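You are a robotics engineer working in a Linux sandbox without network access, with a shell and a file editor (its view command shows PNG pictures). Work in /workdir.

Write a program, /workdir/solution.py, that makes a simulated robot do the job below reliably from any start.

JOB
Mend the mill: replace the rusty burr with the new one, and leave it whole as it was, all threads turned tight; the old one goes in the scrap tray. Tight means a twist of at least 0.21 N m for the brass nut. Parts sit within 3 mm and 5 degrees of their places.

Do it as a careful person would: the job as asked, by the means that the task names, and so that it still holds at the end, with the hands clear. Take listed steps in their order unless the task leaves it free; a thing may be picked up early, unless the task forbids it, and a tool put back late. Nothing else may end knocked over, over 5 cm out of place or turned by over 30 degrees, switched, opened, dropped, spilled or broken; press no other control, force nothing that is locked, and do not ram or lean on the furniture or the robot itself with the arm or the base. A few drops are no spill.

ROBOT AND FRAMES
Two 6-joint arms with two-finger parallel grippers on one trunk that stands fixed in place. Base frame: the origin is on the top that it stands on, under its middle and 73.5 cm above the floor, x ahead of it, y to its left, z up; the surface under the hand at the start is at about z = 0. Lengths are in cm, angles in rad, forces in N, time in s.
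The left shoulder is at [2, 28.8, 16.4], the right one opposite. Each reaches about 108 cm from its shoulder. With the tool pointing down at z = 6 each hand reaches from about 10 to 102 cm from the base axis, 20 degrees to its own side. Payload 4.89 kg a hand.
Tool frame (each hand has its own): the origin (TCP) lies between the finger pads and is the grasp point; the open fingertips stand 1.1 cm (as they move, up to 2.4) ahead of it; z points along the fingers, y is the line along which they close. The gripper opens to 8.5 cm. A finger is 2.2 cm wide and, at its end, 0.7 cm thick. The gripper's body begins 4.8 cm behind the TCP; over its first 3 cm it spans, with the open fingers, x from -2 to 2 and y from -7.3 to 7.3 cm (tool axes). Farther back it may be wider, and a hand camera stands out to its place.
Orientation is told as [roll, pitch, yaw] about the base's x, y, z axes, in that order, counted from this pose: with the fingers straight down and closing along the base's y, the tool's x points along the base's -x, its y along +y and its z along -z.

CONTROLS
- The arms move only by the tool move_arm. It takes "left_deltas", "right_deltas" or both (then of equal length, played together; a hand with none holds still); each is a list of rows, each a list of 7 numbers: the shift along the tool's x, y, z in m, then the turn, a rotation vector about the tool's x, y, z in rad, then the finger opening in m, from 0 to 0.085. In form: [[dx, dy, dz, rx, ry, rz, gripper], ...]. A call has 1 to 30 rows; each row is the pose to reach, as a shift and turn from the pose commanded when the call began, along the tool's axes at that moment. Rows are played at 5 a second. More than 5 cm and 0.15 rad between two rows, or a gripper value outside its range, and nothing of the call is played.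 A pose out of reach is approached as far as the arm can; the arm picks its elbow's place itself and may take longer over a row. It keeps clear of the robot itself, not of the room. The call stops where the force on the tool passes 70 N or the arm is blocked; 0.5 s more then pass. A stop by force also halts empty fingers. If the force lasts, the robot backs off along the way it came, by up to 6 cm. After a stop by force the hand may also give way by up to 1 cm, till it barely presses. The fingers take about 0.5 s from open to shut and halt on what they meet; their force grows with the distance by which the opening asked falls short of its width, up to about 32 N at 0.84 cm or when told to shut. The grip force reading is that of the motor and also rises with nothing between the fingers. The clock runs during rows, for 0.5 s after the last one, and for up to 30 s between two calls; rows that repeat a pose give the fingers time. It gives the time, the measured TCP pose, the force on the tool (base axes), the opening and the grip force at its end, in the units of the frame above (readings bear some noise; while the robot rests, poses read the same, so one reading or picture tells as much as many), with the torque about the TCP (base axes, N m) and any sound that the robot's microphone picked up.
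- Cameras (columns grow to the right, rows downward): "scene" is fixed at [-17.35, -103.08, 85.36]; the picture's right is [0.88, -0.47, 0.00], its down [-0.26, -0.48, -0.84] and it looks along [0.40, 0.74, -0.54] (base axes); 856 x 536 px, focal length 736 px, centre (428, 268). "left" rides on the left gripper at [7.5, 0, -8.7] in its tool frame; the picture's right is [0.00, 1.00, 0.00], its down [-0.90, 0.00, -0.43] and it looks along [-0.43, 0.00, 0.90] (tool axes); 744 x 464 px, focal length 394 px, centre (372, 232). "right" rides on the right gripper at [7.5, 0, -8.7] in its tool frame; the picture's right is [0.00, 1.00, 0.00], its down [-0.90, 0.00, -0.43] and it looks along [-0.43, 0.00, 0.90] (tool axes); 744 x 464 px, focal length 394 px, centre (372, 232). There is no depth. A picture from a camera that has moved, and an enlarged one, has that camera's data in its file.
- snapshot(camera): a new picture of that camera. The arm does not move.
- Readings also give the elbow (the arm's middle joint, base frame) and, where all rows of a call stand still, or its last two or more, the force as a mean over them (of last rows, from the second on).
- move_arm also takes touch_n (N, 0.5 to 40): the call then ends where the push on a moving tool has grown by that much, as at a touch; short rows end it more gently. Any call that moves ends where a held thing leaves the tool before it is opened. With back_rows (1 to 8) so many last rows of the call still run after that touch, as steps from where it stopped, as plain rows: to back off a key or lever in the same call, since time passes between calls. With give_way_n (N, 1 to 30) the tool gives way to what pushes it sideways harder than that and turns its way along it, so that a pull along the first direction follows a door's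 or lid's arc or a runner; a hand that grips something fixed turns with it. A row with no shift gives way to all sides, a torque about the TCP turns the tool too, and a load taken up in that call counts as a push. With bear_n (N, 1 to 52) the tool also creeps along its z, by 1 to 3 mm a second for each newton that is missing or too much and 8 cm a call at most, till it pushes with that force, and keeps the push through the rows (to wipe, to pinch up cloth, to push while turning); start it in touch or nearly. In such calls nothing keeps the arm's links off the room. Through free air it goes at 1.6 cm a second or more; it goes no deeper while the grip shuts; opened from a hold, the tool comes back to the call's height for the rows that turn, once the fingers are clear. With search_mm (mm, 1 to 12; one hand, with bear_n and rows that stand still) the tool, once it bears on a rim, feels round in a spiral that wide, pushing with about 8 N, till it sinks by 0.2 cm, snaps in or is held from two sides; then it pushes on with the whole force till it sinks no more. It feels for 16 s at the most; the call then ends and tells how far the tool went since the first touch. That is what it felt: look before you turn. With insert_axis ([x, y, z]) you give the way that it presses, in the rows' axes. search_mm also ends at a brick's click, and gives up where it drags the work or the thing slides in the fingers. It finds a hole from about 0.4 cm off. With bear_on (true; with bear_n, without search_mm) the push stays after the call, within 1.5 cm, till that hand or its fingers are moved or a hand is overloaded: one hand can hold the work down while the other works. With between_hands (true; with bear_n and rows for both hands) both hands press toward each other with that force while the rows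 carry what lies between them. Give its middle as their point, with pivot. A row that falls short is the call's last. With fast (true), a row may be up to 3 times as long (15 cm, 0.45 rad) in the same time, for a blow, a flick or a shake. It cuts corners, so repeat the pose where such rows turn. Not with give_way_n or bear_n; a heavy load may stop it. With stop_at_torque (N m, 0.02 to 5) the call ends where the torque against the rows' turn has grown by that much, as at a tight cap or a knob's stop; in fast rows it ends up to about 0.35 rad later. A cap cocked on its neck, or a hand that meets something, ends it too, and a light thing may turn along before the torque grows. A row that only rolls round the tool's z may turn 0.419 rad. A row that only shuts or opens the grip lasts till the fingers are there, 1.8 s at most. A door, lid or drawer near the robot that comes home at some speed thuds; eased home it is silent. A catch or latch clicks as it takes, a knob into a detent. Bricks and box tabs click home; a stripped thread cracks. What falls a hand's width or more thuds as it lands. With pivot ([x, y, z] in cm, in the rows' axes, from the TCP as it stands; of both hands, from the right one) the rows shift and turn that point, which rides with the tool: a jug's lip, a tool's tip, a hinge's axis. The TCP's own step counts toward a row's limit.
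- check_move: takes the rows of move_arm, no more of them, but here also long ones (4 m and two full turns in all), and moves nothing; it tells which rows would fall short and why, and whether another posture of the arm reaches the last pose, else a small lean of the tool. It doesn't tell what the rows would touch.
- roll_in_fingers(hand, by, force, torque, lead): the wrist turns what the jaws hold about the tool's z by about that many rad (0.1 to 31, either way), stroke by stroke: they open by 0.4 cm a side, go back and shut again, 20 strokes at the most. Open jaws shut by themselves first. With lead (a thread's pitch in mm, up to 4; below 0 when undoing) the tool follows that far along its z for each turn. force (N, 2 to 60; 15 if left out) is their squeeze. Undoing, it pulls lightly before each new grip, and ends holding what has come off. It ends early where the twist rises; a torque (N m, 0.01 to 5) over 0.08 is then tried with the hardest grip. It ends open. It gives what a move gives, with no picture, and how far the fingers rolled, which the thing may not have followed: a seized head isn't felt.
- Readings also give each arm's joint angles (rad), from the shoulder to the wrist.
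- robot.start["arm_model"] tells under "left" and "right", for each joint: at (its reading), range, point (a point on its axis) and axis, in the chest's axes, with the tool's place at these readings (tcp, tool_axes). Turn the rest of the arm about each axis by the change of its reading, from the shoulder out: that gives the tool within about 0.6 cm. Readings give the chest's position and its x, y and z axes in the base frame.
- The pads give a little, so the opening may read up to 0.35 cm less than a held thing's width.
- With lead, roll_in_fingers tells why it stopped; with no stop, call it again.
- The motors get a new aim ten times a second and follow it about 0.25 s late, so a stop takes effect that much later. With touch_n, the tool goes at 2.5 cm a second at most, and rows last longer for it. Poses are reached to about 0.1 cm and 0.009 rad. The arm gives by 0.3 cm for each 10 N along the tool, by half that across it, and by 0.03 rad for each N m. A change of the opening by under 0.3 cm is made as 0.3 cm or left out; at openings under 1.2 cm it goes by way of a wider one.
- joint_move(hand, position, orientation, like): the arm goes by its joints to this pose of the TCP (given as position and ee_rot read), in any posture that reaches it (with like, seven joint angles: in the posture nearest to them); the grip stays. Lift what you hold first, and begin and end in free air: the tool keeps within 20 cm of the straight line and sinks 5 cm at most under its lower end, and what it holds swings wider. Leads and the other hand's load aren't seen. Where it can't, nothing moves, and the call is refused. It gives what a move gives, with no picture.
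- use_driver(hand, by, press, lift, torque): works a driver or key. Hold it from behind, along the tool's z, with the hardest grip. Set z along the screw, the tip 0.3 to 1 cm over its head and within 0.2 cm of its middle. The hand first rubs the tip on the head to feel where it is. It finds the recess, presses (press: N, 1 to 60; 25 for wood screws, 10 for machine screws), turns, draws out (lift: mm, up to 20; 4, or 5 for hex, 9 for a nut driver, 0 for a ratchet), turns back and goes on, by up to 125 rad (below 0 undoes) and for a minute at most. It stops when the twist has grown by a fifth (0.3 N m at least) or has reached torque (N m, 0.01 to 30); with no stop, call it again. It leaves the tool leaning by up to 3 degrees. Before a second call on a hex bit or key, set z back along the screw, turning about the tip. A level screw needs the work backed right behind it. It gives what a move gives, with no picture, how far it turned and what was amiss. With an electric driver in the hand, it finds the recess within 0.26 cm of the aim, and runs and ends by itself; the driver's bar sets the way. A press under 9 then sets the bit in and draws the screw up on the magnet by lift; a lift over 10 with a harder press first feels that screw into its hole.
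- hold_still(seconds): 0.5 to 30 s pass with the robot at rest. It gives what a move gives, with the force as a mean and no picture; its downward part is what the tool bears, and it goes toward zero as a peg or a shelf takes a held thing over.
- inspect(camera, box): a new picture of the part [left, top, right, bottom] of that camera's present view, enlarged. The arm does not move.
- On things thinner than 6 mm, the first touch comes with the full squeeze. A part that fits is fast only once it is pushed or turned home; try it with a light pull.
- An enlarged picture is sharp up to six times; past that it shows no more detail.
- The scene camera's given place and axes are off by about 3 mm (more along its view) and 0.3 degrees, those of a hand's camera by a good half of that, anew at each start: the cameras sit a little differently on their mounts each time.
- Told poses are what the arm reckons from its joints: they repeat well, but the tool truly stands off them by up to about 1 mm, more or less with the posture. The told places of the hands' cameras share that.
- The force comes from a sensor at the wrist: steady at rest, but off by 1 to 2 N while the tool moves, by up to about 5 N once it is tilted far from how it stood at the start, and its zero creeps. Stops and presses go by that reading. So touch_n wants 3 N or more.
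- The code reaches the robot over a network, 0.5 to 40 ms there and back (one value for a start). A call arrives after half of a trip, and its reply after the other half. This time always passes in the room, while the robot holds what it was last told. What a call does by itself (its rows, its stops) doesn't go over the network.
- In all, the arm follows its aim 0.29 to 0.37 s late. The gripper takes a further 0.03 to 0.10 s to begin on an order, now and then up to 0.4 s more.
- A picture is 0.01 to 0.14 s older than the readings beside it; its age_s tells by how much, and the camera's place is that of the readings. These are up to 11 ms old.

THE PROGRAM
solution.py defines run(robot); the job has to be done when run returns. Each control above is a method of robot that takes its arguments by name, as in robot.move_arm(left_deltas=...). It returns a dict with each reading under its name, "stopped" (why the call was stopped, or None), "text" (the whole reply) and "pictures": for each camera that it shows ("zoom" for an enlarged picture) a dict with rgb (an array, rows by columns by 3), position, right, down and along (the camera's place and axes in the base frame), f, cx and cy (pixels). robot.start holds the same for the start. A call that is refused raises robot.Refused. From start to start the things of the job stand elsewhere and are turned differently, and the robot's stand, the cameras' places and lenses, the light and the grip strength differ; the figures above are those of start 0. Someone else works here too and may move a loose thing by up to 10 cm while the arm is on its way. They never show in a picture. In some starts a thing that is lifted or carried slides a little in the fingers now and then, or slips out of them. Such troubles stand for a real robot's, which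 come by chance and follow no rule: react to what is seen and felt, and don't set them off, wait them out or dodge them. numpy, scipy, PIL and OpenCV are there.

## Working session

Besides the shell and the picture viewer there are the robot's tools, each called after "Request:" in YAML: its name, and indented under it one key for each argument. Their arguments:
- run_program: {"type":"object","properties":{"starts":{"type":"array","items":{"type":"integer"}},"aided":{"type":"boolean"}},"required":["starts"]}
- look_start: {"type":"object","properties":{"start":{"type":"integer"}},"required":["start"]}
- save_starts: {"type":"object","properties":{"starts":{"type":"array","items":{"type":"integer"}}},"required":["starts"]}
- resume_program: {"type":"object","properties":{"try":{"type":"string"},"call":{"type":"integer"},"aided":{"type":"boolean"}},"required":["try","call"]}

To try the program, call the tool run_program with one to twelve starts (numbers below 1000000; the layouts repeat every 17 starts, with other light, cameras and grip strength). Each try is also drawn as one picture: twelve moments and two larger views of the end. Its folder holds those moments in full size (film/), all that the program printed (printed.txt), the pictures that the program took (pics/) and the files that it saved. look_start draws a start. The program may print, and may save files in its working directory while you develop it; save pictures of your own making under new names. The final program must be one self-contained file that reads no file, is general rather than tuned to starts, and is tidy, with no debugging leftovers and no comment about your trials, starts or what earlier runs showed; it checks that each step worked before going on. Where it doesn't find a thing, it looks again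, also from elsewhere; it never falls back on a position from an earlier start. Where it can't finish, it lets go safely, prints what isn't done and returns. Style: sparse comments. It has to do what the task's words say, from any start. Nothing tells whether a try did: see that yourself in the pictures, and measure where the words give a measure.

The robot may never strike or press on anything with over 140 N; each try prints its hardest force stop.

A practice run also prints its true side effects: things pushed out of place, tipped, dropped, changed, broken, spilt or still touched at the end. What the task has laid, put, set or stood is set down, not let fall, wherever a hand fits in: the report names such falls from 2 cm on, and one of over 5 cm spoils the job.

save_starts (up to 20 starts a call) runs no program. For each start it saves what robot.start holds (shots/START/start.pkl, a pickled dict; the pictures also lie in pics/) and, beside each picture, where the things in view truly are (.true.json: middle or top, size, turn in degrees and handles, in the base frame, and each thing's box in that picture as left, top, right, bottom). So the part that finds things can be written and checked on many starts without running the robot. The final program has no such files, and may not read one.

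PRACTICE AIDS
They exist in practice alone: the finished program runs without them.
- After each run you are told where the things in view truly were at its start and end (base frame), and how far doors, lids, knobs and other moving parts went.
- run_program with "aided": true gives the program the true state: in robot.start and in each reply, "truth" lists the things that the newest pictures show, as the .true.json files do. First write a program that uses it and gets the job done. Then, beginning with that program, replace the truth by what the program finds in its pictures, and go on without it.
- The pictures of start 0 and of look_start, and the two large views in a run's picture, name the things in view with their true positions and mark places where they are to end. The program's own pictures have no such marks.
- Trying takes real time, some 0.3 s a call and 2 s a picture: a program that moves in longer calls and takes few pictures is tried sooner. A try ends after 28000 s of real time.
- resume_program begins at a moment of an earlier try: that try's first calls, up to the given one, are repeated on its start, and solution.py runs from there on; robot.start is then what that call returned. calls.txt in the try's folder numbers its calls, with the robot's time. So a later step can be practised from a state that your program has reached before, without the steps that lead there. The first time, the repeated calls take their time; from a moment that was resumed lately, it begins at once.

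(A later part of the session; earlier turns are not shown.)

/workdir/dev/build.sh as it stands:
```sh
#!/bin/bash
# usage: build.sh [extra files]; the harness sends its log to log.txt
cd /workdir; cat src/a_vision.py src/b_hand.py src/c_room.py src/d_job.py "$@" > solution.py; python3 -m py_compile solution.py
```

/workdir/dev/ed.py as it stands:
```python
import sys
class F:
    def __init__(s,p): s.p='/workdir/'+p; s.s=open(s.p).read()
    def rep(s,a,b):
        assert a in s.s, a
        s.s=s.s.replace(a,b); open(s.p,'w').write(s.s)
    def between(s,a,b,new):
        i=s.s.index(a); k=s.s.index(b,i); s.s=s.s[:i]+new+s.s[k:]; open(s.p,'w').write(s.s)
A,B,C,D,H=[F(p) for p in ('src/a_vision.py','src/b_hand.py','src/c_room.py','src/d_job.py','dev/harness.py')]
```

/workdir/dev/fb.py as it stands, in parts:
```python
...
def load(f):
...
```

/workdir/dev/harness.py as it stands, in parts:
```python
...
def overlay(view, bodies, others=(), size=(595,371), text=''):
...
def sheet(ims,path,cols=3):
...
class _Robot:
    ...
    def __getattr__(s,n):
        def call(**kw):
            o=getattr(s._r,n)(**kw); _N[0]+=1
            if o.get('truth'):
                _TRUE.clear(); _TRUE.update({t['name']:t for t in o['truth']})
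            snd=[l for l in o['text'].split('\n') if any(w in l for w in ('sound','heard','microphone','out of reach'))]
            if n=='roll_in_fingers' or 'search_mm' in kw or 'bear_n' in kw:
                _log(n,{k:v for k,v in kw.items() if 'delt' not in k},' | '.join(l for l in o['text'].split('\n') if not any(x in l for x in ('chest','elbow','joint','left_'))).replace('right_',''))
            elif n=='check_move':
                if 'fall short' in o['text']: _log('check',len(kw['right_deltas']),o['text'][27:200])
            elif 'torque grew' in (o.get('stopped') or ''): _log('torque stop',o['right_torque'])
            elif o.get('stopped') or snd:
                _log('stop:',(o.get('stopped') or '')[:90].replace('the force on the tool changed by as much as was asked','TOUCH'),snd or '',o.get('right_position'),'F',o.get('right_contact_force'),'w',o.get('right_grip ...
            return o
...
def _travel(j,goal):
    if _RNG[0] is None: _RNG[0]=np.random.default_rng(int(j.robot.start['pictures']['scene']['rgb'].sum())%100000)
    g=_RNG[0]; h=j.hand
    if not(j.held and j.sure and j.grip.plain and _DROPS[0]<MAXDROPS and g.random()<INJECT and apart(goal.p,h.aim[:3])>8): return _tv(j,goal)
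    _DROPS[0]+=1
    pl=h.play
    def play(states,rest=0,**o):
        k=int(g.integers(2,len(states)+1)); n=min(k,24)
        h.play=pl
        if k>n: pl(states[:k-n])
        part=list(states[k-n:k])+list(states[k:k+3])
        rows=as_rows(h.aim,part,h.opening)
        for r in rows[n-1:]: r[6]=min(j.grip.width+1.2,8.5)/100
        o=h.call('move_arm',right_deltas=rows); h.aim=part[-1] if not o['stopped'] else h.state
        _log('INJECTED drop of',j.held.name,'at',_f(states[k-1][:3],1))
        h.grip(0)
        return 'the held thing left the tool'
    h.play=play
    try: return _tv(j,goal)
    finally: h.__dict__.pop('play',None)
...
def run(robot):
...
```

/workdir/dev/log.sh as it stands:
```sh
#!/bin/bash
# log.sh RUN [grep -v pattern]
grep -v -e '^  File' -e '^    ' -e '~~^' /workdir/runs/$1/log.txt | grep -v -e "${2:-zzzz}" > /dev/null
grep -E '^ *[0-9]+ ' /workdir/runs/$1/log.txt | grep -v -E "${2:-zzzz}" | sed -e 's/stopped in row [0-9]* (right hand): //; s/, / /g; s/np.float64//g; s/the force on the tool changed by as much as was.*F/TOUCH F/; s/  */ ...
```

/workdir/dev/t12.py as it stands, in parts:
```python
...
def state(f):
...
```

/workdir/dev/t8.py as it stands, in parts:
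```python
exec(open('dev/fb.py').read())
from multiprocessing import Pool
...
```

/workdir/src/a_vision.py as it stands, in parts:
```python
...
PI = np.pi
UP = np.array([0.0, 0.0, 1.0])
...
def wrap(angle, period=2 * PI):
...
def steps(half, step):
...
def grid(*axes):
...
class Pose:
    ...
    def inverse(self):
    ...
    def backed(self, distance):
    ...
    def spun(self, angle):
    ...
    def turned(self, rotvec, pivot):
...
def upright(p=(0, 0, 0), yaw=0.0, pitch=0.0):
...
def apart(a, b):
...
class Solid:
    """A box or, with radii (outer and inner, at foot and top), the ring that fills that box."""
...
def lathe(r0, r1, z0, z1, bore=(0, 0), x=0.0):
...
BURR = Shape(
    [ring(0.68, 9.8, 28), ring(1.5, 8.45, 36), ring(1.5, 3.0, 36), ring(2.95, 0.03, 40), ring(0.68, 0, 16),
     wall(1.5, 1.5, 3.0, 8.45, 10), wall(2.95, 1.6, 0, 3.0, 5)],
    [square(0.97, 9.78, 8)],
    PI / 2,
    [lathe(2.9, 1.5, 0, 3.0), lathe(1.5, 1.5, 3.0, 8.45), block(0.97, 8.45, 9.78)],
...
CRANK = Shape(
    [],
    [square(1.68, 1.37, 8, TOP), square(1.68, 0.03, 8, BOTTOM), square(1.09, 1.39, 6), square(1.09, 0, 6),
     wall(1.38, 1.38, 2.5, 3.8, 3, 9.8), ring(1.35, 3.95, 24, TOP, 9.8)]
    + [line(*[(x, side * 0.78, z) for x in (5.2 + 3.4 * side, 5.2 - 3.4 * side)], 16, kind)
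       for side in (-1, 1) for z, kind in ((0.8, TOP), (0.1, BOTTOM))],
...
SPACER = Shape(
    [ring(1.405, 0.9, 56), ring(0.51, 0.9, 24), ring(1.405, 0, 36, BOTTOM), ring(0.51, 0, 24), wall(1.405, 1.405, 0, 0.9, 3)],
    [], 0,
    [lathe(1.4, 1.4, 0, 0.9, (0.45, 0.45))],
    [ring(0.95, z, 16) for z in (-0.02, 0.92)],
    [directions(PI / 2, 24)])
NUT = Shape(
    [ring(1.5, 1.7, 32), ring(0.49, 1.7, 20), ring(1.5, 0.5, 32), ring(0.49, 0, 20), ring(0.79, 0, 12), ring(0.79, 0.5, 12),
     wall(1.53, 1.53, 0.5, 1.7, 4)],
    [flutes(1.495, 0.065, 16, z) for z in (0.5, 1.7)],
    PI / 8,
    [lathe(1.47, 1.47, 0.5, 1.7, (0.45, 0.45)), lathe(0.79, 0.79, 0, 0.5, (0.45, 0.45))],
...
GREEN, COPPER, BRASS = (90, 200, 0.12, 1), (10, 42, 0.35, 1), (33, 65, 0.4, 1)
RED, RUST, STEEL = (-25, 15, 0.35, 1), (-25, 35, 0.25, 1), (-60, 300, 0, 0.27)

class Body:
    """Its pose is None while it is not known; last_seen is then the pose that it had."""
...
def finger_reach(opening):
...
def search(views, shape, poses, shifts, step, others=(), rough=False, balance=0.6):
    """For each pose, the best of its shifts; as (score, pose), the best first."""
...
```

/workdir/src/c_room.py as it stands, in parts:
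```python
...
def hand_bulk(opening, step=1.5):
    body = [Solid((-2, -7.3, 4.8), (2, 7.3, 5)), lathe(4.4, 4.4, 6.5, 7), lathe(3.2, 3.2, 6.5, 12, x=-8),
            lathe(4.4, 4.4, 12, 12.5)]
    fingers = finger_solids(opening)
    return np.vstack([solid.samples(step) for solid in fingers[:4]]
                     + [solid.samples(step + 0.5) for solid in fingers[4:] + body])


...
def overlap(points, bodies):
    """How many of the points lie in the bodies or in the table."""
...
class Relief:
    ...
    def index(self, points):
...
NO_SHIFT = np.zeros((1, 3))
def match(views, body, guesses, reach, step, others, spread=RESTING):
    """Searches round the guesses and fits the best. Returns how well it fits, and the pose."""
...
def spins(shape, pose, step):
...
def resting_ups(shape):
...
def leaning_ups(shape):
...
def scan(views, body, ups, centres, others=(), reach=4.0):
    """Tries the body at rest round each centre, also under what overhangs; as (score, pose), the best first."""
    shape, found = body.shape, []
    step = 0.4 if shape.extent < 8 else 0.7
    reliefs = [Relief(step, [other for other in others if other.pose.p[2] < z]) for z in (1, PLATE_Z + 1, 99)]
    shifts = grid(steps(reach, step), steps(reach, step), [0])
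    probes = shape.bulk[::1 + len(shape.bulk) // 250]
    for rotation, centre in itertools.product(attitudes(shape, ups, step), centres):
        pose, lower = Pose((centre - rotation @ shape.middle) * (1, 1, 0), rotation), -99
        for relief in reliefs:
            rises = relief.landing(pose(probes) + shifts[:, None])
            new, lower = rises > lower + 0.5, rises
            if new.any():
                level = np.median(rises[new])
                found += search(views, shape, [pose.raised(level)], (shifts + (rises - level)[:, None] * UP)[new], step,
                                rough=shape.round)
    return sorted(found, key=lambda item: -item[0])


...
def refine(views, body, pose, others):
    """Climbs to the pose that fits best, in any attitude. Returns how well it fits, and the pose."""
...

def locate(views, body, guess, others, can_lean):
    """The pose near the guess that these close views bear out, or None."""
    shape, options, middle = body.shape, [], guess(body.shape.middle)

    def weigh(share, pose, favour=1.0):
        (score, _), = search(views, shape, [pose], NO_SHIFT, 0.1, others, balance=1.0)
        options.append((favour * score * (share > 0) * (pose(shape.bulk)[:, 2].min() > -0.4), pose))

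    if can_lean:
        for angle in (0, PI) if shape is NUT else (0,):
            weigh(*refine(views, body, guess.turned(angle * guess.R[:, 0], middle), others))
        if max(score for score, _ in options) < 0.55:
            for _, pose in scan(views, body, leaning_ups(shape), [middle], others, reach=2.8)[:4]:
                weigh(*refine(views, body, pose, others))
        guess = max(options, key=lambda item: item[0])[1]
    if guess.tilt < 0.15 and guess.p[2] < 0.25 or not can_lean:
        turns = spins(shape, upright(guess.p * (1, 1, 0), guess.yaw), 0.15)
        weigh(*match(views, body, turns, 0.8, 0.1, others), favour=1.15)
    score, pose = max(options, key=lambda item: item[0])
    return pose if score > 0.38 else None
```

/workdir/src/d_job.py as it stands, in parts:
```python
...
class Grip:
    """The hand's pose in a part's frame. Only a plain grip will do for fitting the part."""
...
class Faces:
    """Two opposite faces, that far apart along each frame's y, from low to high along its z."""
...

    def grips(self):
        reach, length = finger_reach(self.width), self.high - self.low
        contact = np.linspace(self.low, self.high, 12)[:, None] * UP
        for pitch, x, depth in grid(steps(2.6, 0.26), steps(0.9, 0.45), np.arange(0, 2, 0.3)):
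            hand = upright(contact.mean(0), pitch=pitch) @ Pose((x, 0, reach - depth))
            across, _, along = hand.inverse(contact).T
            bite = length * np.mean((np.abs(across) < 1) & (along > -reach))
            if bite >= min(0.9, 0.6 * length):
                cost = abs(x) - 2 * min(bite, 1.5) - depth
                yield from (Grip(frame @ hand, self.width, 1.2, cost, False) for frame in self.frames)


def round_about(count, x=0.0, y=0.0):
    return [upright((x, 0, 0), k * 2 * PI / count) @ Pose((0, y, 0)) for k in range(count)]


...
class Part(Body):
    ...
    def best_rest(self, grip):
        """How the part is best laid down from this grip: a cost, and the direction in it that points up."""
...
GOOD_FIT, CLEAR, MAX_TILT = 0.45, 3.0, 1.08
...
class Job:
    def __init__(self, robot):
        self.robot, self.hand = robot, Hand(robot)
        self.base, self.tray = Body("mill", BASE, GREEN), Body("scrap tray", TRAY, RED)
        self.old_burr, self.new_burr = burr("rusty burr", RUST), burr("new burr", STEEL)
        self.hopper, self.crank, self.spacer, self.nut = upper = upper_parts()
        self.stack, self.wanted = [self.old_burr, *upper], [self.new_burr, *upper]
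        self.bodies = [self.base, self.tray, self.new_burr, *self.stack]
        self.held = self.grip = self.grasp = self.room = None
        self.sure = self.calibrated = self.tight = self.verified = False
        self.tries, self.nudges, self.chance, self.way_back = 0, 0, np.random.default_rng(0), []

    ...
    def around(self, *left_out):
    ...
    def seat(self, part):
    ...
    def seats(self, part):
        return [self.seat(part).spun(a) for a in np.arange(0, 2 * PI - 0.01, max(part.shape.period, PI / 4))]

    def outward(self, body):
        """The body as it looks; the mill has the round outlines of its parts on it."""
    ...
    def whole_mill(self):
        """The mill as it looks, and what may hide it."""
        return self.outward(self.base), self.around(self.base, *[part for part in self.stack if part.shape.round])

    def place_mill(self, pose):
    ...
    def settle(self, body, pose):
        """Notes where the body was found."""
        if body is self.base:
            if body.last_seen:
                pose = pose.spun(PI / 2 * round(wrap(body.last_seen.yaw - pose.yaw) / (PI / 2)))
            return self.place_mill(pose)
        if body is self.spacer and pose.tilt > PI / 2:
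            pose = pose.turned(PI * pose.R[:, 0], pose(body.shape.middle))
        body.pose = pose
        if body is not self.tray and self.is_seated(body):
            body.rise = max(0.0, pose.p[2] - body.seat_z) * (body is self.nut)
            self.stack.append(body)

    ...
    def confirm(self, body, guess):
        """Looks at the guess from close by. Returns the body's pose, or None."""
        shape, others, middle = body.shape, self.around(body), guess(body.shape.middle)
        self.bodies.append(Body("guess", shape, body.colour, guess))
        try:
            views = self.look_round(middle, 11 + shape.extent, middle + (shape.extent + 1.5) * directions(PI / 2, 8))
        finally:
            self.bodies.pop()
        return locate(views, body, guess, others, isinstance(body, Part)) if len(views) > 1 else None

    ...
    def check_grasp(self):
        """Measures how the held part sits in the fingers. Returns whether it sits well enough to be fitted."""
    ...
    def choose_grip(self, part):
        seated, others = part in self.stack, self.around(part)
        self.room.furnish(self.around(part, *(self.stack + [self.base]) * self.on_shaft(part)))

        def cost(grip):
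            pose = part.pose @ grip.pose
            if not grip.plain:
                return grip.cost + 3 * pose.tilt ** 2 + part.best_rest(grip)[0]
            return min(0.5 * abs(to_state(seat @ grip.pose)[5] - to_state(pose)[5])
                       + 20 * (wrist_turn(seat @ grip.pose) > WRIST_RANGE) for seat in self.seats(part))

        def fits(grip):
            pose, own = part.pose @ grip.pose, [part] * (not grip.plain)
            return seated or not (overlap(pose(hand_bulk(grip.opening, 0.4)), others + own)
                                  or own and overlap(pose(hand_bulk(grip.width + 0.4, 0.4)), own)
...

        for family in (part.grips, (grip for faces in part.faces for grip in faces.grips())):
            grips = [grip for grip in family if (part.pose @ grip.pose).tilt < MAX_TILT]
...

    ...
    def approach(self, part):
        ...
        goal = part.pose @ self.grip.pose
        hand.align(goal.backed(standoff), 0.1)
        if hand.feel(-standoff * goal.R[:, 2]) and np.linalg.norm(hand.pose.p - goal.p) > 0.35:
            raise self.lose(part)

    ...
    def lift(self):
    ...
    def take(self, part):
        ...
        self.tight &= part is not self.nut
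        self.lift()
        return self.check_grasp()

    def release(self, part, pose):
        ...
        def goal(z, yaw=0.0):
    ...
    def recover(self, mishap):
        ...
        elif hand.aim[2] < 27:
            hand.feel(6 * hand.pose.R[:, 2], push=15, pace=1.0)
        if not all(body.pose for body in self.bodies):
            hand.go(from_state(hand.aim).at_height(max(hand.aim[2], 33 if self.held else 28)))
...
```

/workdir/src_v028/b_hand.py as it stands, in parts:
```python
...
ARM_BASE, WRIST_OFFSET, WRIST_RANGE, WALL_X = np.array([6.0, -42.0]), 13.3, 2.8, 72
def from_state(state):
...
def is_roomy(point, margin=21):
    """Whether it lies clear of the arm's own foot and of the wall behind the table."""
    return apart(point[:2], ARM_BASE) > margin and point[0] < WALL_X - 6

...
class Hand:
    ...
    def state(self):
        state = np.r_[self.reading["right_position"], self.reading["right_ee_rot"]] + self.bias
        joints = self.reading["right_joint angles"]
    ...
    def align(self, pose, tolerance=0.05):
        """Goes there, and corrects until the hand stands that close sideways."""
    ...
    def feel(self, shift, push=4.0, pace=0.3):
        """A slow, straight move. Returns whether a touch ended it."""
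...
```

View /tmp/a.png

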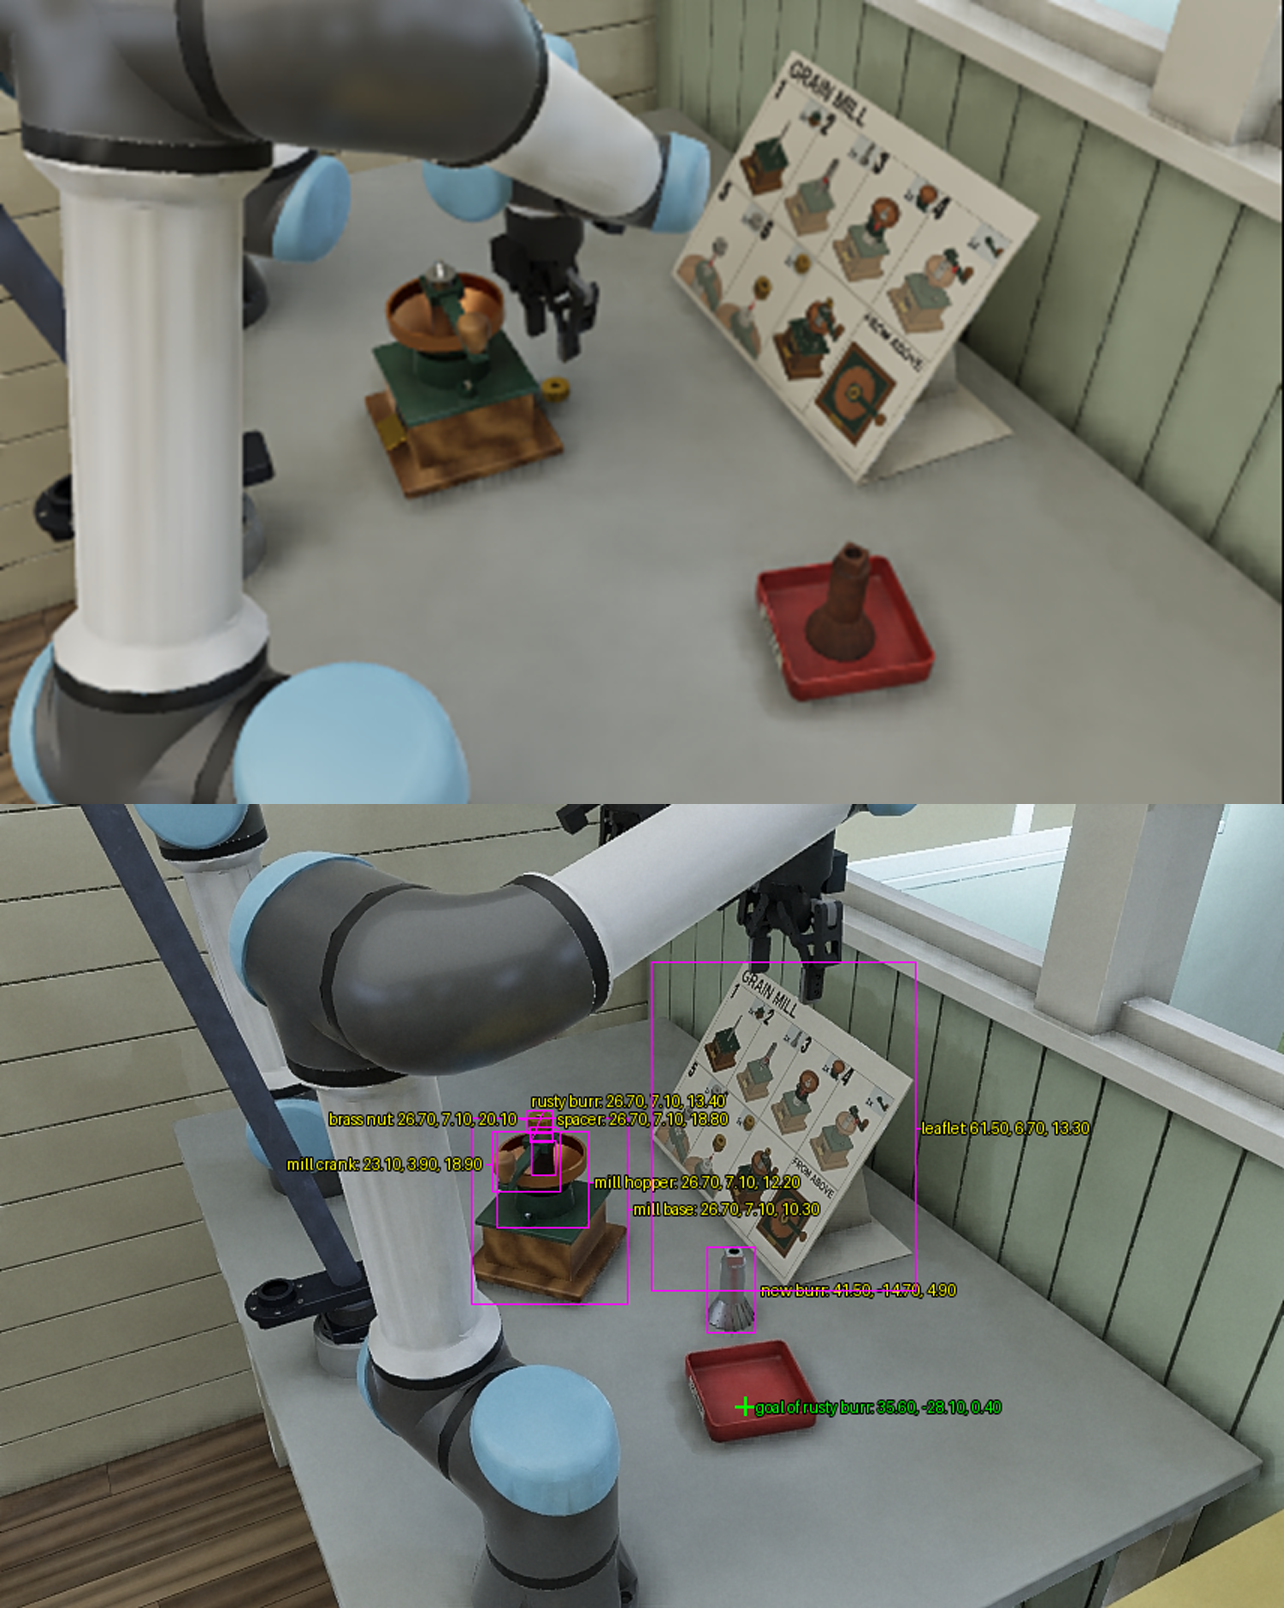

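```bash
cd /workdir; ls shots | head -3; cat > /tmp/t.py <<'E'
exec(open('dev/fb.py').read())
ims=[]
for s in (0,3,7):
    d=pickle.load(open('shots/%d/start.pkl'%s,'rb')); p=d['pictures']['scene']
    hand=from_state(np.r_[d['right_position'],d['right_ee_rot']])
    R=np.array([p['right'],p['down'],p['along']])
    def pr(x):
        q=(hand(x)-p['position'])@R.T; return np.array([p['cx'],p['cy']])+p['f']*q[:,:2]/q[:,2:]
    c=pr(np.array([[0,0,7.]]))[0].astype(int); x0,y0=c[0]-60,max(c[1]-70,0); k=5
    im=np.array(p['rgb'])[y0:y0+140,x0:x0+120]; im=(255*(im/255.)**.55).astype(np.uint8); im=cv2.resize(im,None,fx=k,fy=k,interpolation=cv2.INTER_CUBIC)
    for x,z in grid([0,4,5,6,7],[0,5,7,9,11,13]):
        for y,col in ((-2,(255,255,0)),):
            q=(pr(np.array([[x,y,z]]))[0]-(x0,y0))*k; cv2.circle(im,tuple(q.astype(int)),2,col,-1)
            if x in(0,7): cv2.putText(im,'%d,%d'%(x,z),tuple(q.astype(int)+(4,4)),0,.4,(255,0,0),1)
    ims.append(im)
sheet(ims,'/tmp/a.png',3)
E
python3 /tmp/t.py
```

```text
0
1
10
```

View /tmp/a.png

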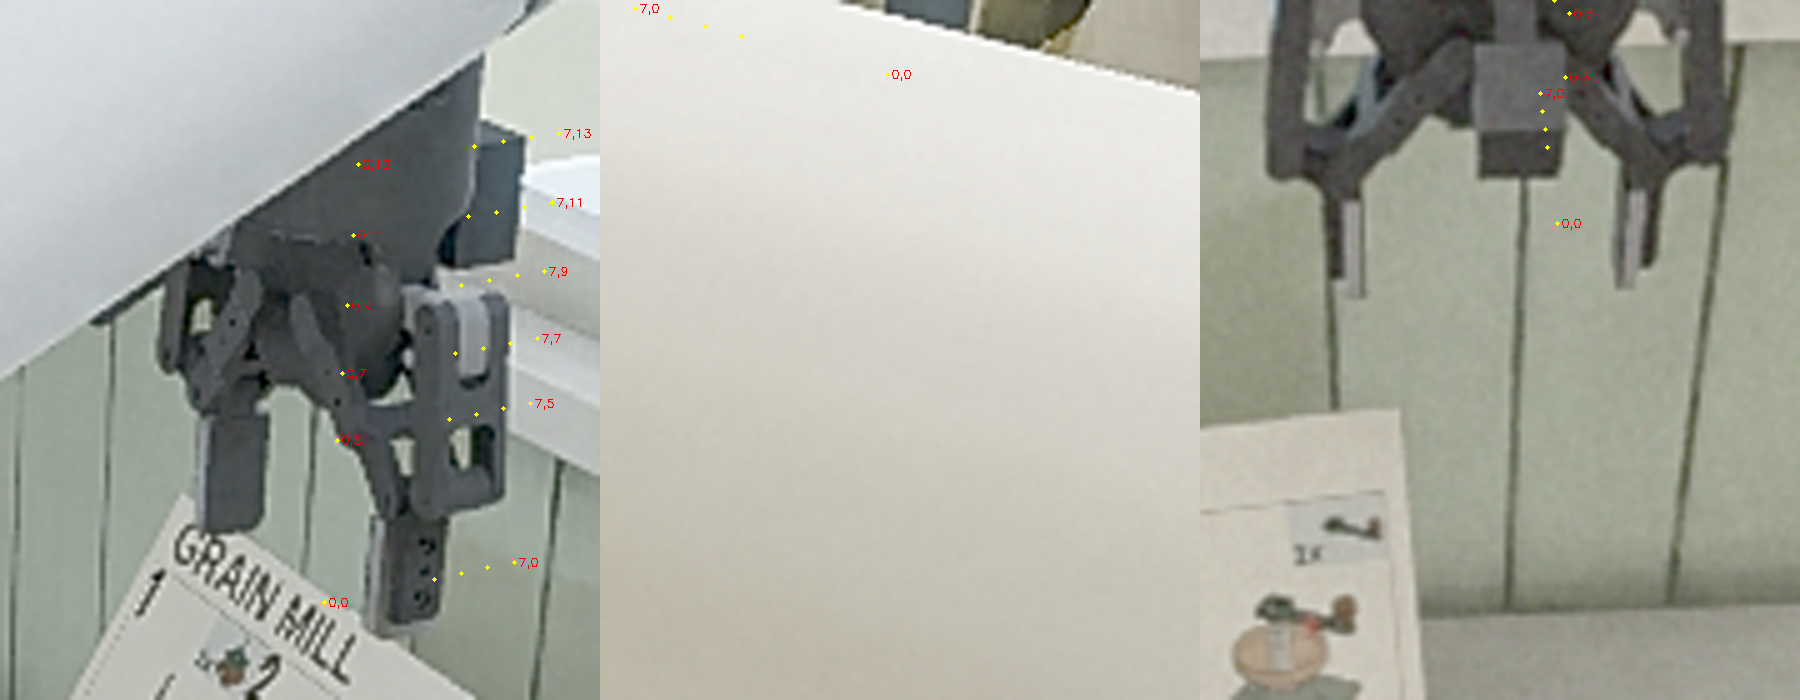

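```bash
cd /workdir; cat > /tmp/e.py <<'E'
exec(open('dev/ed.py').read())
B.rep('''    body = [Solid((-2, -7.3, 4.8), (2, 7.3, 5)), lathe(4.4, 4.4, 6.5, 7), lathe(3.2, 3.2, 6.5, 12, x=-8),
            lathe(4.4, 4.4, 12, 12.5)]''','''    body = [Solid((-2, -7.3, 4.8), (2, 7.3, 5)), lathe(4.4, 4.4, 6.5, 7), lathe(4.4, 4.4, 12, 12.5),
            lathe(2.9, 2.9, 7, 12, x=-8), Solid((4.5, -2.2, 10), (6.4, 2.2, 13))]''')
C.rep('''    step = 0.4 if shape.extent < 8 else 0.7
''','''    step = 0.25 if shape.extent < 3 else 0.4 if shape.extent < 8 else 0.7
''')
E
python3 /tmp/e.py; dev/build.sh dev/harness.py
cat > dev/t16.py <<'E'
exec(open('dev/fb.py').read())
from multiprocessing import Pool
def one(f):
    j,b,V,d=load(f)
    if len(V)<2 or not d['truth'] or not isinstance(b,Part): return None
    guess=Pose(*d['guess']); c=np.array(d['truth']['centre']); others=j.around(b); shape=b.shape; middle=guess(shape.middle)
    t=time.process_time()
    starts=[('g',guess)]+[('r',p) for _,p in scan(V,b,resting_ups(shape),[middle],others,reach=2.8)[:3]]
    if shape.extent<3 or shape is BURR: starts+=[('l',p) for _,p in scan(V,b,leaning_ups(shape),[middle],others,reach=2.8)[:4]]
    out=[]
    for k,p in starts:
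        share,p=refine(V,b,p,others)
        sc=[search(V,shape,[p],NO_SHIFT,.1,others,balance=x)[0][0] for x in (1,.5,0)]
        tilt=np.degrees(p.tilt); tt=d['truth']['tilt']
        if shape is SPACER: tilt,tt=min(tilt,180-tilt),min(tt,180-tt)
        out.append((k,bool(np.linalg.norm(p(shape.middle)-c)<(.8 if shape is CRANK else .45) and abs(tilt-tt)<7),share,*sc,p(shape.bulk)[:,2].min()))
    return f[5:-4],b.name,d['truth']['tilt'],c[2],bool(apart(middle,c)<3.5),out
cv2.setNumThreads(1)
R=[r for r in Pool(2).map(one,sorted(glob.glob('runs/02[3-9]_*/close_*.pkl')),1) if r]
pickle.dump(R,open('/tmp/R.pkl','wb'))
E
time timeout 3000 python3 dev/t16.py
```

```text
Still running in the background as job /tmp/bash_jobs.1000/b934ba92af64 (pid 9060).Traceback (most recent call last):
  File "/tmp/e.py", line 2, in <module>
    B.rep('''    body = [Solid((-2, -7.3, 4.8), (2, 7.3, 5)), lathe(4.4, 4.4, 6.5, 7), lathe(3.2, 3.2, 6.5, 12, x=-8),
    ~~~~~^^^^^^^^^^^^^^^^^^^^^^^^^^^^^^^^^^^^^^^^^^^^^^^^^^^^^^^^^^^^^^^^^^^^^^^^^^^^^^^^^^^^^^^^^^^^^^^^^^^^^^^^^^^^^
                lathe(4.4, 4.4, 12, 12.5)]''','''    body = [Solid((-2, -7.3, 4.8), (2, 7.3, 5)), lathe(4.4, 4.4, 6.5, 7), lathe(4.4, 4.4, 12, 12.5),
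                ^^^^^^^^^^^^^^^^^^^^^^^^^^^^^^^^^^^^^^^^^^^^^^^^^^^^^^^^^^^^^^^^^^^^^^^^^^^^^^^^^^^^^^^^^^^^^^^^^^^^^^^^^^^^^^^^^^^^^^^^^^^^^^^^^^^^^
                lathe(2.9, 2.9, 7, 12, x=-8), Solid((4.5, -2.2, 10), (6.4, 2.2, 13))]''')
                ^^^^^^^^^^^^^^^^^^^^^^^^^^^^^^^^^^^^^^^^^^^^^^^^^^^^^^^^^^^^^^^^^^^^^^^^^
  File "<string>", line 5, in rep
AssertionError:     body = [Solid((-2, -7.3, 4.8), (2, 7.3, 5)), lathe(4.4, 4.4, 6.5, 7), lathe(3.2, 3.2, 6.5, 12, x=-8),
            lathe(4.4, 4.4, 12, 12.5)]
```

```bash
cd /workdir; kill -- -$(cat /tmp/bash_jobs.1000/b934ba92af64/pid); sed -i 's/^B.rep/C.rep/' /tmp/e.py; python3 /tmp/e.py; dev/build.sh dev/harness.py; ls runs/02[3-9]_*/close_*.pkl | wc -l; sed -i "s/if len(V)<2 or not d\['truth'\] or not isinstance(b,Part): return None/if len(V)<2 or not d['truth'] or not isinstance(b,Part) or b.shape in (CRANK,HOPPER): return None/" dev/t16.py; time timeout 570 python3 dev/t16.py
```

```text
264
real	9m30.015s
user	0m0.462s
sys	0m0.070s
```

```bash
cd /workdir; pkill -f t16.py; cat > /tmp/t.py <<'E'
exec(open('dev/fb.py').read())
import cProfile,pstats
cv2.setNumThreads(1)
j,b,V,d=load('runs/029_start55/close_355.pkl')
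guess=Pose(*d['guess']); others=j.around(b); shape=b.shape; middle=guess(shape.middle)
def f():
    for ups in (resting_ups(shape),leaning_ups(shape)):
        t=time.time(); S=scan(V,b,ups,[middle],others,reach=2.8); print('scan',time.time()-t)
        for s,p in S[:4]:
            t=time.time(); q,r=refine(V,b,p,others); print('%.2f t%.0f'%(s,np.degrees(p.tilt)),p(shape.middle).round(1),'-> %.2f t%.0f'%(q,np.degrees(r.tilt)),r(shape.middle).round(2),[round(search(V,shape,[r],NO_SHIFT,.1,others,balance=x)[0][0],2) for x in (1,.5,0)],'%.1fs'%(time.time()-t))
cProfile.run('f()','/tmp/p'); pstats.Stats('/tmp/p').sort_stats('tottime').print_stats(12); print(d['truth'])
sheet([overlay(v,[]) for v in V],'/tmp/a.jpg')
E
python3 /tmp/t.py | cut -c1-140 | grep -v '^$'
```

```text
scan 0.30251049995422363
0.35 t90 [ 40.1 -34.4   1.5] -> 0.82 t90 [ 40.12 -34.28   1.48] [np.float64(0.35), np.float64(0.37), np.float64(0.39)] 0.7s
0.33 t0 [ 39.6 -34.4   0.8] -> 0.38 t14 [ 39.9  -34.25   0.38] [np.float64(0.17), np.float64(0.19), np.float64(0.22)] 0.6s
0.31 t180 [ 39.6 -34.1   0.9] -> 0.00 t161 [ 40.01 -34.11  -0.68] [np.float64(0.14), np.float64(0.15), np.float64(0.16)] 0.7s
0.26 t90 [ 39.6 -34.1   1.5] -> 0.69 t90 [ 39.62 -34.23   1.47] [np.float64(0.32), np.float64(0.29), np.float64(0.28)] 0.7s
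scan 1.4038708209991455
0.33 t20 [ 39.9 -34.4   1.1] -> 0.41 t29 [ 40.38 -34.24   0.45] [np.float64(0.21), np.float64(0.21), np.float64(0.22)] 0.6s
0.33 t0 [ 39.6 -34.4   0.8] -> 0.38 t14 [ 39.9  -34.25   0.38] [np.float64(0.17), np.float64(0.19), np.float64(0.22)] 0.6s
0.31 t160 [ 39.9 -34.4   1.3] -> 0.43 t165 [ 39.76 -34.25   1.48] [np.float64(0.21), np.float64(0.23), np.float64(0.25)] 0.7s
0.31 t180 [ 39.6 -34.1   0.9] -> 0.00 t161 [ 40.01 -34.11  -0.68] [np.float64(0.14), np.float64(0.15), np.float64(0.16)] 0.7s
Fri Dec 25 10:51:56 2026    /tmp/p
         1951519 function calls (1951463 primitive calls) in 7.067 seconds
   Ordered by: internal time
   List reduced from 247 to 12 due to restriction <12>
   ncalls  tottime  percall  cumtime  percall filename:lineno(function)
   285007    1.712    0.000    1.712    0.000 {method 'reduce' of 'numpy.ufunc' objects}
    73710    0.905    0.000    2.025    0.000 <string>:165(hides)
    10644    0.811    0.000    1.397    0.000 <string>:351(project)
    78915    0.564    0.000    0.572    0.000 <string>:54(__call__)
      201    0.548    0.003    5.987    0.030 <string>:428(search)
     2475    0.328    0.000    0.328    0.000 {remap}
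     1995    0.326    0.000    2.725    0.001 <string>:358(shows)
        2    0.168    0.084    1.706    0.853 <string>:860(scan)
     1875    0.136    0.000    1.265    0.001 <string>:397(edge_match)
      345    0.109    0.000    0.273    0.001 <string>:741(index)
    20151    0.107    0.000    0.107    0.000 {Rodrigues}
{'name': 'brass nut', 'centre': [40.1, -34.3, 1.5], 'size': [3.2, 3.0, 1.7], 'yaw': 85.0, 'tilt': 90, 'foot_top_z': [-0.5, 3.5]}
```

View /tmp/a.jpg

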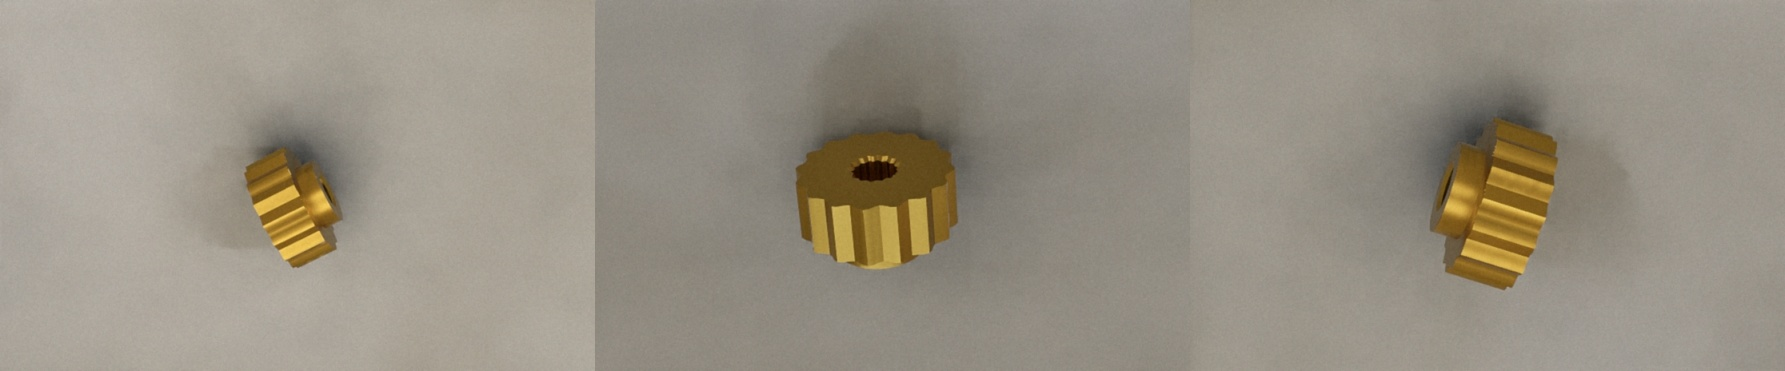

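```bash
cd /workdir; cat > /tmp/e.py <<'E'
exec(open('dev/ed.py').read())
i=C.s.index('def locate(')
C.s=C.s[:i]+'''def locate(views, body, guess, others, can_lean):
    """The pose near the guess that these close views bear out best, as (merit, pose)."""
    shape, middle = body.shape, guess(body.shape.middle)

    def weigh(best, share, pose, favour=1.0):
        (score, _), = search(views, shape, [pose], NO_SHIFT, 0.1, others, balance=1.0)
        merit = favour * (score + share) / 2 * (share > 0) * (pose(shape.bulk)[:, 2].min() > -0.4)
        return max(best, (merit, pose), key=lambda item: item[0])

    best = 0.0, guess
    if can_lean:
        best = weigh(best, *refine(views, body, guess, others))
        for ups in (resting_ups(shape), leaning_ups(shape)):
            for _, pose in scan(views, body, ups, [middle], others, reach=2.8)[:4] if best[0] < 0.62 else ():
                best = weigh(best, *refine(views, body, pose, others))
    if shape is NUT:
        best = weigh(best, *refine(views, body, best[1].turned(PI * best[1].R[:, 0], best[1](1.1 * UP)), others))
    pose = best[1]
    if pose.tilt < 0.2 and pose.p[2] < 0.3 or not can_lean:
        turns = spins(shape, upright(pose.p * (1, 1, 0), pose.yaw), 0.05 if shape is NUT else 0.15)
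        best = weigh(best, *match(views, body, turns, 0.8, 0.1, others), favour=1.1)
    return best
'''
C.rep('def locate(','def locate(')
D.rep('''        return locate(views, body, guess, others, isinstance(body, Part)) if len(views) > 1 else None''',
'''        merit, pose = locate(views, body, guess, others, isinstance(body, Part)) if len(views) > 1 else (0, None)
        return pose if merit > 0.48 else None''')
E
python3 /tmp/e.py; dev/build.sh dev/harness.py
cat > dev/t8.py <<'E'
exec(open('dev/fb.py').read())
from multiprocessing import Pool
NAME=sys.argv[1]
def one(f):
    j,b,V,d=load(f)
    if len(V)<2 or not d['truth'] or NAME not in b.name: return None
    guess=Pose(*d['guess']); s=j.outward(b); c=np.array(d['truth']['centre']); t=time.process_time()
    near=apart(guess(b.shape.middle),c)<3.5
    if not near and b.shape is CRANK: return
    m,p=locate(V,s,guess,j.around(b),isinstance(b,Part))
    tilt=np.degrees(p.tilt); tt=d['truth']['tilt']
    if b.shape is SPACER: tilt,tt=min(tilt,180-tilt),min(tt,180-tt)
    ok=apart(p(b.shape.middle),c)<1.0 and abs(tilt-tt)<8
    r='%s %.2f %s %s true t%d z%.1f got t%.0f z%.2f %.0fs'%('RIGHT' if ok else 'wrong' if near else 'far',m,f[5:-4],b.name,d['truth']['tilt'],c[2],np.degrees(p.tilt),p(b.shape.middle)[2],time.process_time()-t)
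    print(r,flush=True)
cv2.setNumThreads(1)
Pool(2).map(one,sorted(glob.glob('runs/%s_*/close_*.pkl'%(sys.argv[2] if sys.argv[2:] else '02[3-9]')))[::-1],1)
E
nohup python3 dev/t8.py '' > /tmp/t8.txt 2>&1 &
sleep 5; echo started
```

```text
started
```

```bash
cd /workdir; dev/log.sh 029_start60 zzz 150 | awk '$1>=317 && $1<=345'; dev/log.sh 028_start47 zzz 150 | awk '$1>=98 && $1<=106'; python3 dev/tiles.py /tmp/a.jpg 029_start60 52 53 54 2>&1 | tail -1; cat dev/tiles.py
```

```text
 317 guess [50.9 21.3 2.0] t0 -> ok cpu 45
 317 crank q0.92 [50.52 26.22 -0.01] y-86.1 t0.0 TRUE [50.8 21.5] y-86.0 t0 z0.0 #48
 317 == mount crank t=547 try 2
 317 == take crank t=547 try 2
 321 crank q0.86 [50.50 26.23 -0.01] y-85.9 t0.0 TRUE [50.8 21.5] y-86.0 t0 z0.0 #49
 322 align miss mm [-0.5 0.2 0.3] mrad [-3 -4 -2]
 324 grip w 1.6 F [-0.3 -0.2 0.6]
 326 crank q0.88 [50.47 26.22 2.94] y-86.0 t1.9 grasp [-4.19 -0.02 -2.49] rpy[-1.1 1.7 0.1] TRUE [50.7 21.5] y-86.0 t0 z2.9 #50
 329 mill q0.86 [27.38 0.50 0.01] y87.4 t0.0 TRUE [27.2 0.5] y-93.0 t0 z0.0 #51
 330 crank q0.88 [27.31 0.42 23.66] y-93.1 t0.2 grasp [-4.19 -0.02 -2.48] rpy[-1.3 1.8 0.1] TRUE [26.9 -4.3] y-93.0 t2 z23.5 #52
 331 align miss mm [0.5 -0.4 -0.6] mrad [-3 2 -4]
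 333 align miss mm [-0.3 -0.2 -0.1] mrad [6 6 4]
 334 stop: TOUCH; the [27.04 -3.61 19.56] F [0.0 0.2 -0.7] w 1.6
 337 mill q0.90 [27.35 0.48 0.01] y87.8 t0.0 TRUE [27.2 0.5] y-93.0 t0 z0.0 #53
 337 !! check_mill Mishap the mill is not where it was
 337 == recover t=586 try 2
 340 == find mill t=590 
 98 stop: TOUCH; the [21.85 6.09 2.5] F [0.2 -0.3 1.4] w 2.92
 101 spacer q0.86 [21.99 5.95 -0.00] y-69.9 t0.0 TRUE [21.9 6.0] y-69.0 t0 z0.0 #9
 101 == take crank t=170 
 104 mill q0.91 [36.74 14.43 0.01] y154.9 t0.0 TRUE [36.7 14.4] y-25.0 t0 z0.0 #10
 104 !! check_mill Mishap the mill is not where it was
 104 == recover t=173 
import cv2,numpy as np,sys
def tile(run,n):
    im=cv2.imread('runs/%s/fits%d.jpg'%(run,n//16)); k=n%16; return im[(k//4)*278:(k//4+1)*278,(k%4)*446:(k%4+1)*446]
T=[]
for a in sys.argv[2:]:
    if '_' in a: run=a
    else: T.append(tile(run,int(a)))
while len(T)%4: T.append(T[0]*0)
cv2.imwrite(sys.argv[1],np.vstack([np.hstack(T[i:i+4]) for i in range(0,len(T),4)]))
```

```bash
cd /workdir; cat > /tmp/e.py <<'E'
exec(open('dev/ed.py').read())
D.rep('''        """The mill as it looks, and what may hide it."""
        return self.outward(self.base), self.around(self.base, *[part for part in self.stack if part.shape.round])
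''','''        """The mill's outline, whatever its colour in this light, and what may hide it."""
        whole = Body("mill", self.outward(self.base).shape, ANY)
        return whole, self.around(self.base, *[part for part in self.stack if part.shape.round])
''')
A.rep("RED, RUST, STEEL = (-25, 15, 0.35, 1), (-25, 35, 0.25, 1), (-60, 300, 0, 0.27)","RED, RUST, STEEL, ANY = (-25, 15, 0.35, 1), (-25, 35, 0.25, 1), (-60, 300, 0, 0.27), (-60, 300, 0, 1)")
B.rep("point[0] < WALL_X - 6","point[0] < WALL_X - 8")
D.rep("self.sure = self.calibrated = self.tight = self.verified = False","self.sure = self.reaching_in = self.calibrated = self.tight = self.verified = False")
D.rep('''        hand.align(goal.backed(standoff), 0.1)
''','''        hand.align(goal.backed(standoff), 0.1)
        self.reaching_in = True
''')
D.rep('''        self.lift()
        return self.check_grasp()''','''        self.lift()
        self.reaching_in = False
        return self.check_grasp()''')
D.rep('''            hand.feel(6 * hand.pose.R[:, 2], push=15, pace=1.0)
''','''            hand.feel(6 * (hand.pose.R[:, 2] if self.reaching_in else UP), push=15, pace=1.0)
        self.reaching_in = False
''')
E
python3 /tmp/e.py; dev/build.sh dev/harness.py
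cat > dev/t17.py <<'E'
__name__='x'
exec(open('dev/t12.py').read())
j=state('runs/029_start62/state_317.pk'); p=j.nut; print(p.pose.p,np.degrees(p.pose.tilt))
F=Faces(round_about(1),3.08,.5,1.7); rows=[]
for g in F.grips():
    w=p.pose@g.pose
    if w.tilt<MAX_TILT:
        o=overlap(w(hand_bulk(g.opening,.4)),[p]); o2=overlap(w(hand_bulk(g.width+.4,.4)),[p])
        rows.append((round(g.cost+3*w.tilt**2+p.best_rest(g)[0],1),round(np.degrees(np.arctan2(g.pose.R[0,2],g.pose.R[2,2]))),g.pose.p.round(2).tolist(),round(g.cost,2),round(p.best_rest(g)[0],1),int(o),int(o2),round(w(hand_bulk(g.opening,.4))[:,2].min(),2)))
for r in sorted(rows)[:40]: print(*r)
E
python3 dev/t17.py
```

```text
[16.11549207  2.87178771  1.70317929] 179.82830557143305
10.4 134 [1.01, 0.0, 0.12] -3.3 11.8 126 148 -1.34
10.5 134 [1.11, 0.0, 0.65] -3.15 11.8 302 362 -1.87
10.6 -134 [-1.11, 0.0, 0.65] -3.15 11.8 244 304 -1.4
10.6 149 [0.8, 0.0, 0.64] -3.45 13.2 329 376 -1.5
10.7 -134 [-1.23, 0.0, -0.09] -3.0 11.8 58 72 -0.66
10.7 134 [1.23, 0.0, -0.09] -3.0 11.8 72 86 -1.13
10.8 119 [1.23, 0.0, 0.41] -3.3 10.8 364 384 -4.78
10.8 134 [1.32, 0.0, 0.44] -2.85 11.8 204 272 -1.66
10.9 -134 [-1.32, 0.0, 0.44] -2.85 11.8 172 240 -1.19
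10.9 -119 [-1.23, 0.0, 0.41] -3.3 10.8 112 132 -0.87
10.9 149 [0.73, 0.0, -0.11] -3.3 13.3 76 106 -0.76
10.9 149 [0.96, 0.0, 0.38] -3.15 13.2 218 278 -1.25
11.0 -119 [-1.19, 0.0, 0.95] -3.15 10.8 310 362 -1.41
11.0 119 [1.19, 0.0, 0.95] -3.15 10.8 602 656 -5.32
11.0 149 [0.88, 0.0, -0.36] -3.0 13.2 39 52 -0.5
11.1 119 [1.49, 0.0, 0.27] -3.0 10.8 322 352 -4.63
11.1 134 [1.54, 0.0, 0.24] -2.55 11.8 162 184 -1.45
11.2 -134 [-1.54, 0.0, 0.24] -2.55 11.8 130 152 -0.98
11.2 -119 [-1.49, 0.0, 0.27] -3.0 10.8 78 108 -0.72
11.2 149 [1.11, 0.0, 0.13] -2.85 13.2 139 168 -0.99
11.3 -119 [-1.45, 0.0, 0.81] -2.85 10.8 238 304 -1.26
11.3 119 [1.45, 0.0, 0.81] -2.85 10.8 516 582 -5.17
11.4 -134 [-1.44, 0.0, -0.3] -2.3 11.8 24 36 -0.45
11.4 119 [1.75, 0.0, 0.12] -2.7 10.8 278 308 -4.49
11.4 134 [1.44, 0.0, -0.3] -2.3 11.8 38 50 -0.92
11.5 -119 [-1.75, 0.0, 0.12] -2.7 10.8 46 72 -0.58
11.5 149 [1.03, 0.0, 1.13] -2.5 13.2 524 592 -1.99
11.5 149 [1.27, 0.0, -0.13] -2.55 13.2 76 94 -0.73
11.6 -119 [-1.71, 0.0, 0.66] -2.55 10.8 208 236 -1.12
11.6 -119 [-1.27, 0.0, -0.13] -2.55 10.8 16 16 -0.33
11.6 119 [1.27, 0.0, -0.13] -2.55 10.8 230 230 -4.24
11.6 119 [1.71, 0.0, 0.66] -2.55 10.8 470 510 -5.03
11.8 134 [1.13, 0.0, -0.62] -1.85 11.8 12 12 -0.6
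11.8 134 [1.76, 0.0, 0.03] -1.85 11.8 110 124 -1.25
11.8 149 [1.19, 0.0, 0.87] -2.2 13.2 414 494 -1.74
11.9 -134 [-1.76, 0.0, 0.03] -1.85 11.8 78 92 -0.77
11.9 -134 [-1.13, 0.0, -0.62] -1.85 11.8 8 8 -0.12
11.9 -119 [-1.97, 0.0, 0.51] -2.25 10.8 156 180 -0.97
11.9 -119 [-1.53, 0.0, -0.27] -2.25 10.8 8 16 -0.18
11.9 119 [1.53, 0.0, -0.27] -2.25 10.8 214 218 -4.09
```

```bash
cd /workdir; cat > /tmp/e.py <<'E'
exec(open('dev/ed.py').read())
D.between('''    def grips(self):''','''def round_about''','''    def grips(self, pose):
        """Those that the table leaves room for while the part has that pose."""
        reach, length = finger_reach(self.width), self.high - self.low
        contact, bulk = np.linspace(self.low, self.high, 24)[:, None] * UP, hand_bulk(self.width + 0.4, 4.0)
        for frame, (pitch, x) in itertools.product(self.frames, grid(steps(2.6, 0.26), steps(1.0, 0.33))):
            shallow = upright(contact.mean(0), pitch=pitch) @ Pose((x, 0, reach))
            hand = pose @ frame @ shallow
            if hand.tilt < MAX_TILT:
                across, _, along = shallow.inverse(contact).T
                for depth in np.unique(np.minimum((0.3, 0.8, 1.3, 1.8), hand(bulk)[:, 2].min() / hand.R[2, 2])):
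                    bite = length * np.mean((np.abs(across) < 1) & (along + depth > -reach))
                    if bite >= min(0.9, 0.6 * length):
                        yield Grip(frame @ shallow.backed(-depth), self.width, 1.2, abs(x) - 2 * min(bite, 1.5) - depth, False)


''')
D.rep("for grip in faces.grips())","for grip in faces.grips(part.pose))")
D.rep('''        return [self.seat(part).spun(a) for a in np.arange(0, 2 * PI - 0.01, max(part.shape.period, PI / 4))]''',
'''        step = 2 * PI if part is self.hopper else max(part.shape.period, PI / 4)
        return [self.seat(part).spun(a) for a in np.arange(0, 2 * PI - 0.01, step)]''')
D.rep('''        if body is self.base:
            if body.last_seen:
                pose = pose.spun(PI / 2 * round(wrap(body.last_seen.yaw - pose.yaw) / (PI / 2)))
            return self.place_mill(pose)
''','''        period = body.shape.period
        if body.last_seen and period:
            pose = pose.spun(period * round(wrap(body.last_seen.yaw - pose.yaw) / period))
        if body is self.base:
            return self.place_mill(pose)
''')
E
python3 /tmp/e.py; dev/build.sh dev/harness.py; sed -i 's/F.grips()/F.grips(p.pose)/; s/\[:40\]/[:12]/' dev/t17.py; python3 dev/t17.py; wc -l /tmp/t8.txt; sort -k1,1 -k2,2n /tmp/t8.txt | awk '($1=="RIGHT" && $2<0.6) || ($1!="RIGHT" && $2>0.4) || $1=="wrong"'
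```

```text
[16.11549207  2.87178771  1.70317929] 179.82830557143305
12.7 -119 [-1.52, 0.0, -0.5] -1.44 10.8 0 0 0.05
12.8 149 [0.85, 0.0, -0.95] -1.29 13.2 0 0 0.08
14.6 -134 [-1.02, 0.0, -0.81] -1.48 14.1 0 0 0.07
22.9 149 [0.47, 0.0, -0.96] -1.54 23.6 0 0 0.1
23.2 149 [0.46, 0.0, -0.95] -1.55 23.9 0 0 0.08
64.4 -149 [-0.47, 0.0, -0.96] -1.54 65.1 0 0 0.09
64.8 -149 [-0.46, 0.0, -0.95] -1.55 65.5 0 0 0.08
65.1 -149 [-0.85, 0.0, -0.95] -1.28 65.4 0 0 0.08
31 /tmp/t8.txt
RIGHT 0.53 029_start55/close_458 brass nut true t74 z1.6 got t74 z1.49 8s
RIGHT 0.58 029_start55/close_355 brass nut true t90 z1.5 got t90 z1.48 8s
RIGHT 0.58 029_start55/close_370 brass nut true t90 z1.5 got t90 z1.50 8s
RIGHT 0.58 029_start55/close_386 brass nut true t90 z1.5 got t90 z1.48 8s
wrong 0.30 029_start58/close_115 brass nut true t90 z13.6 got t74 z13.38 9s
```

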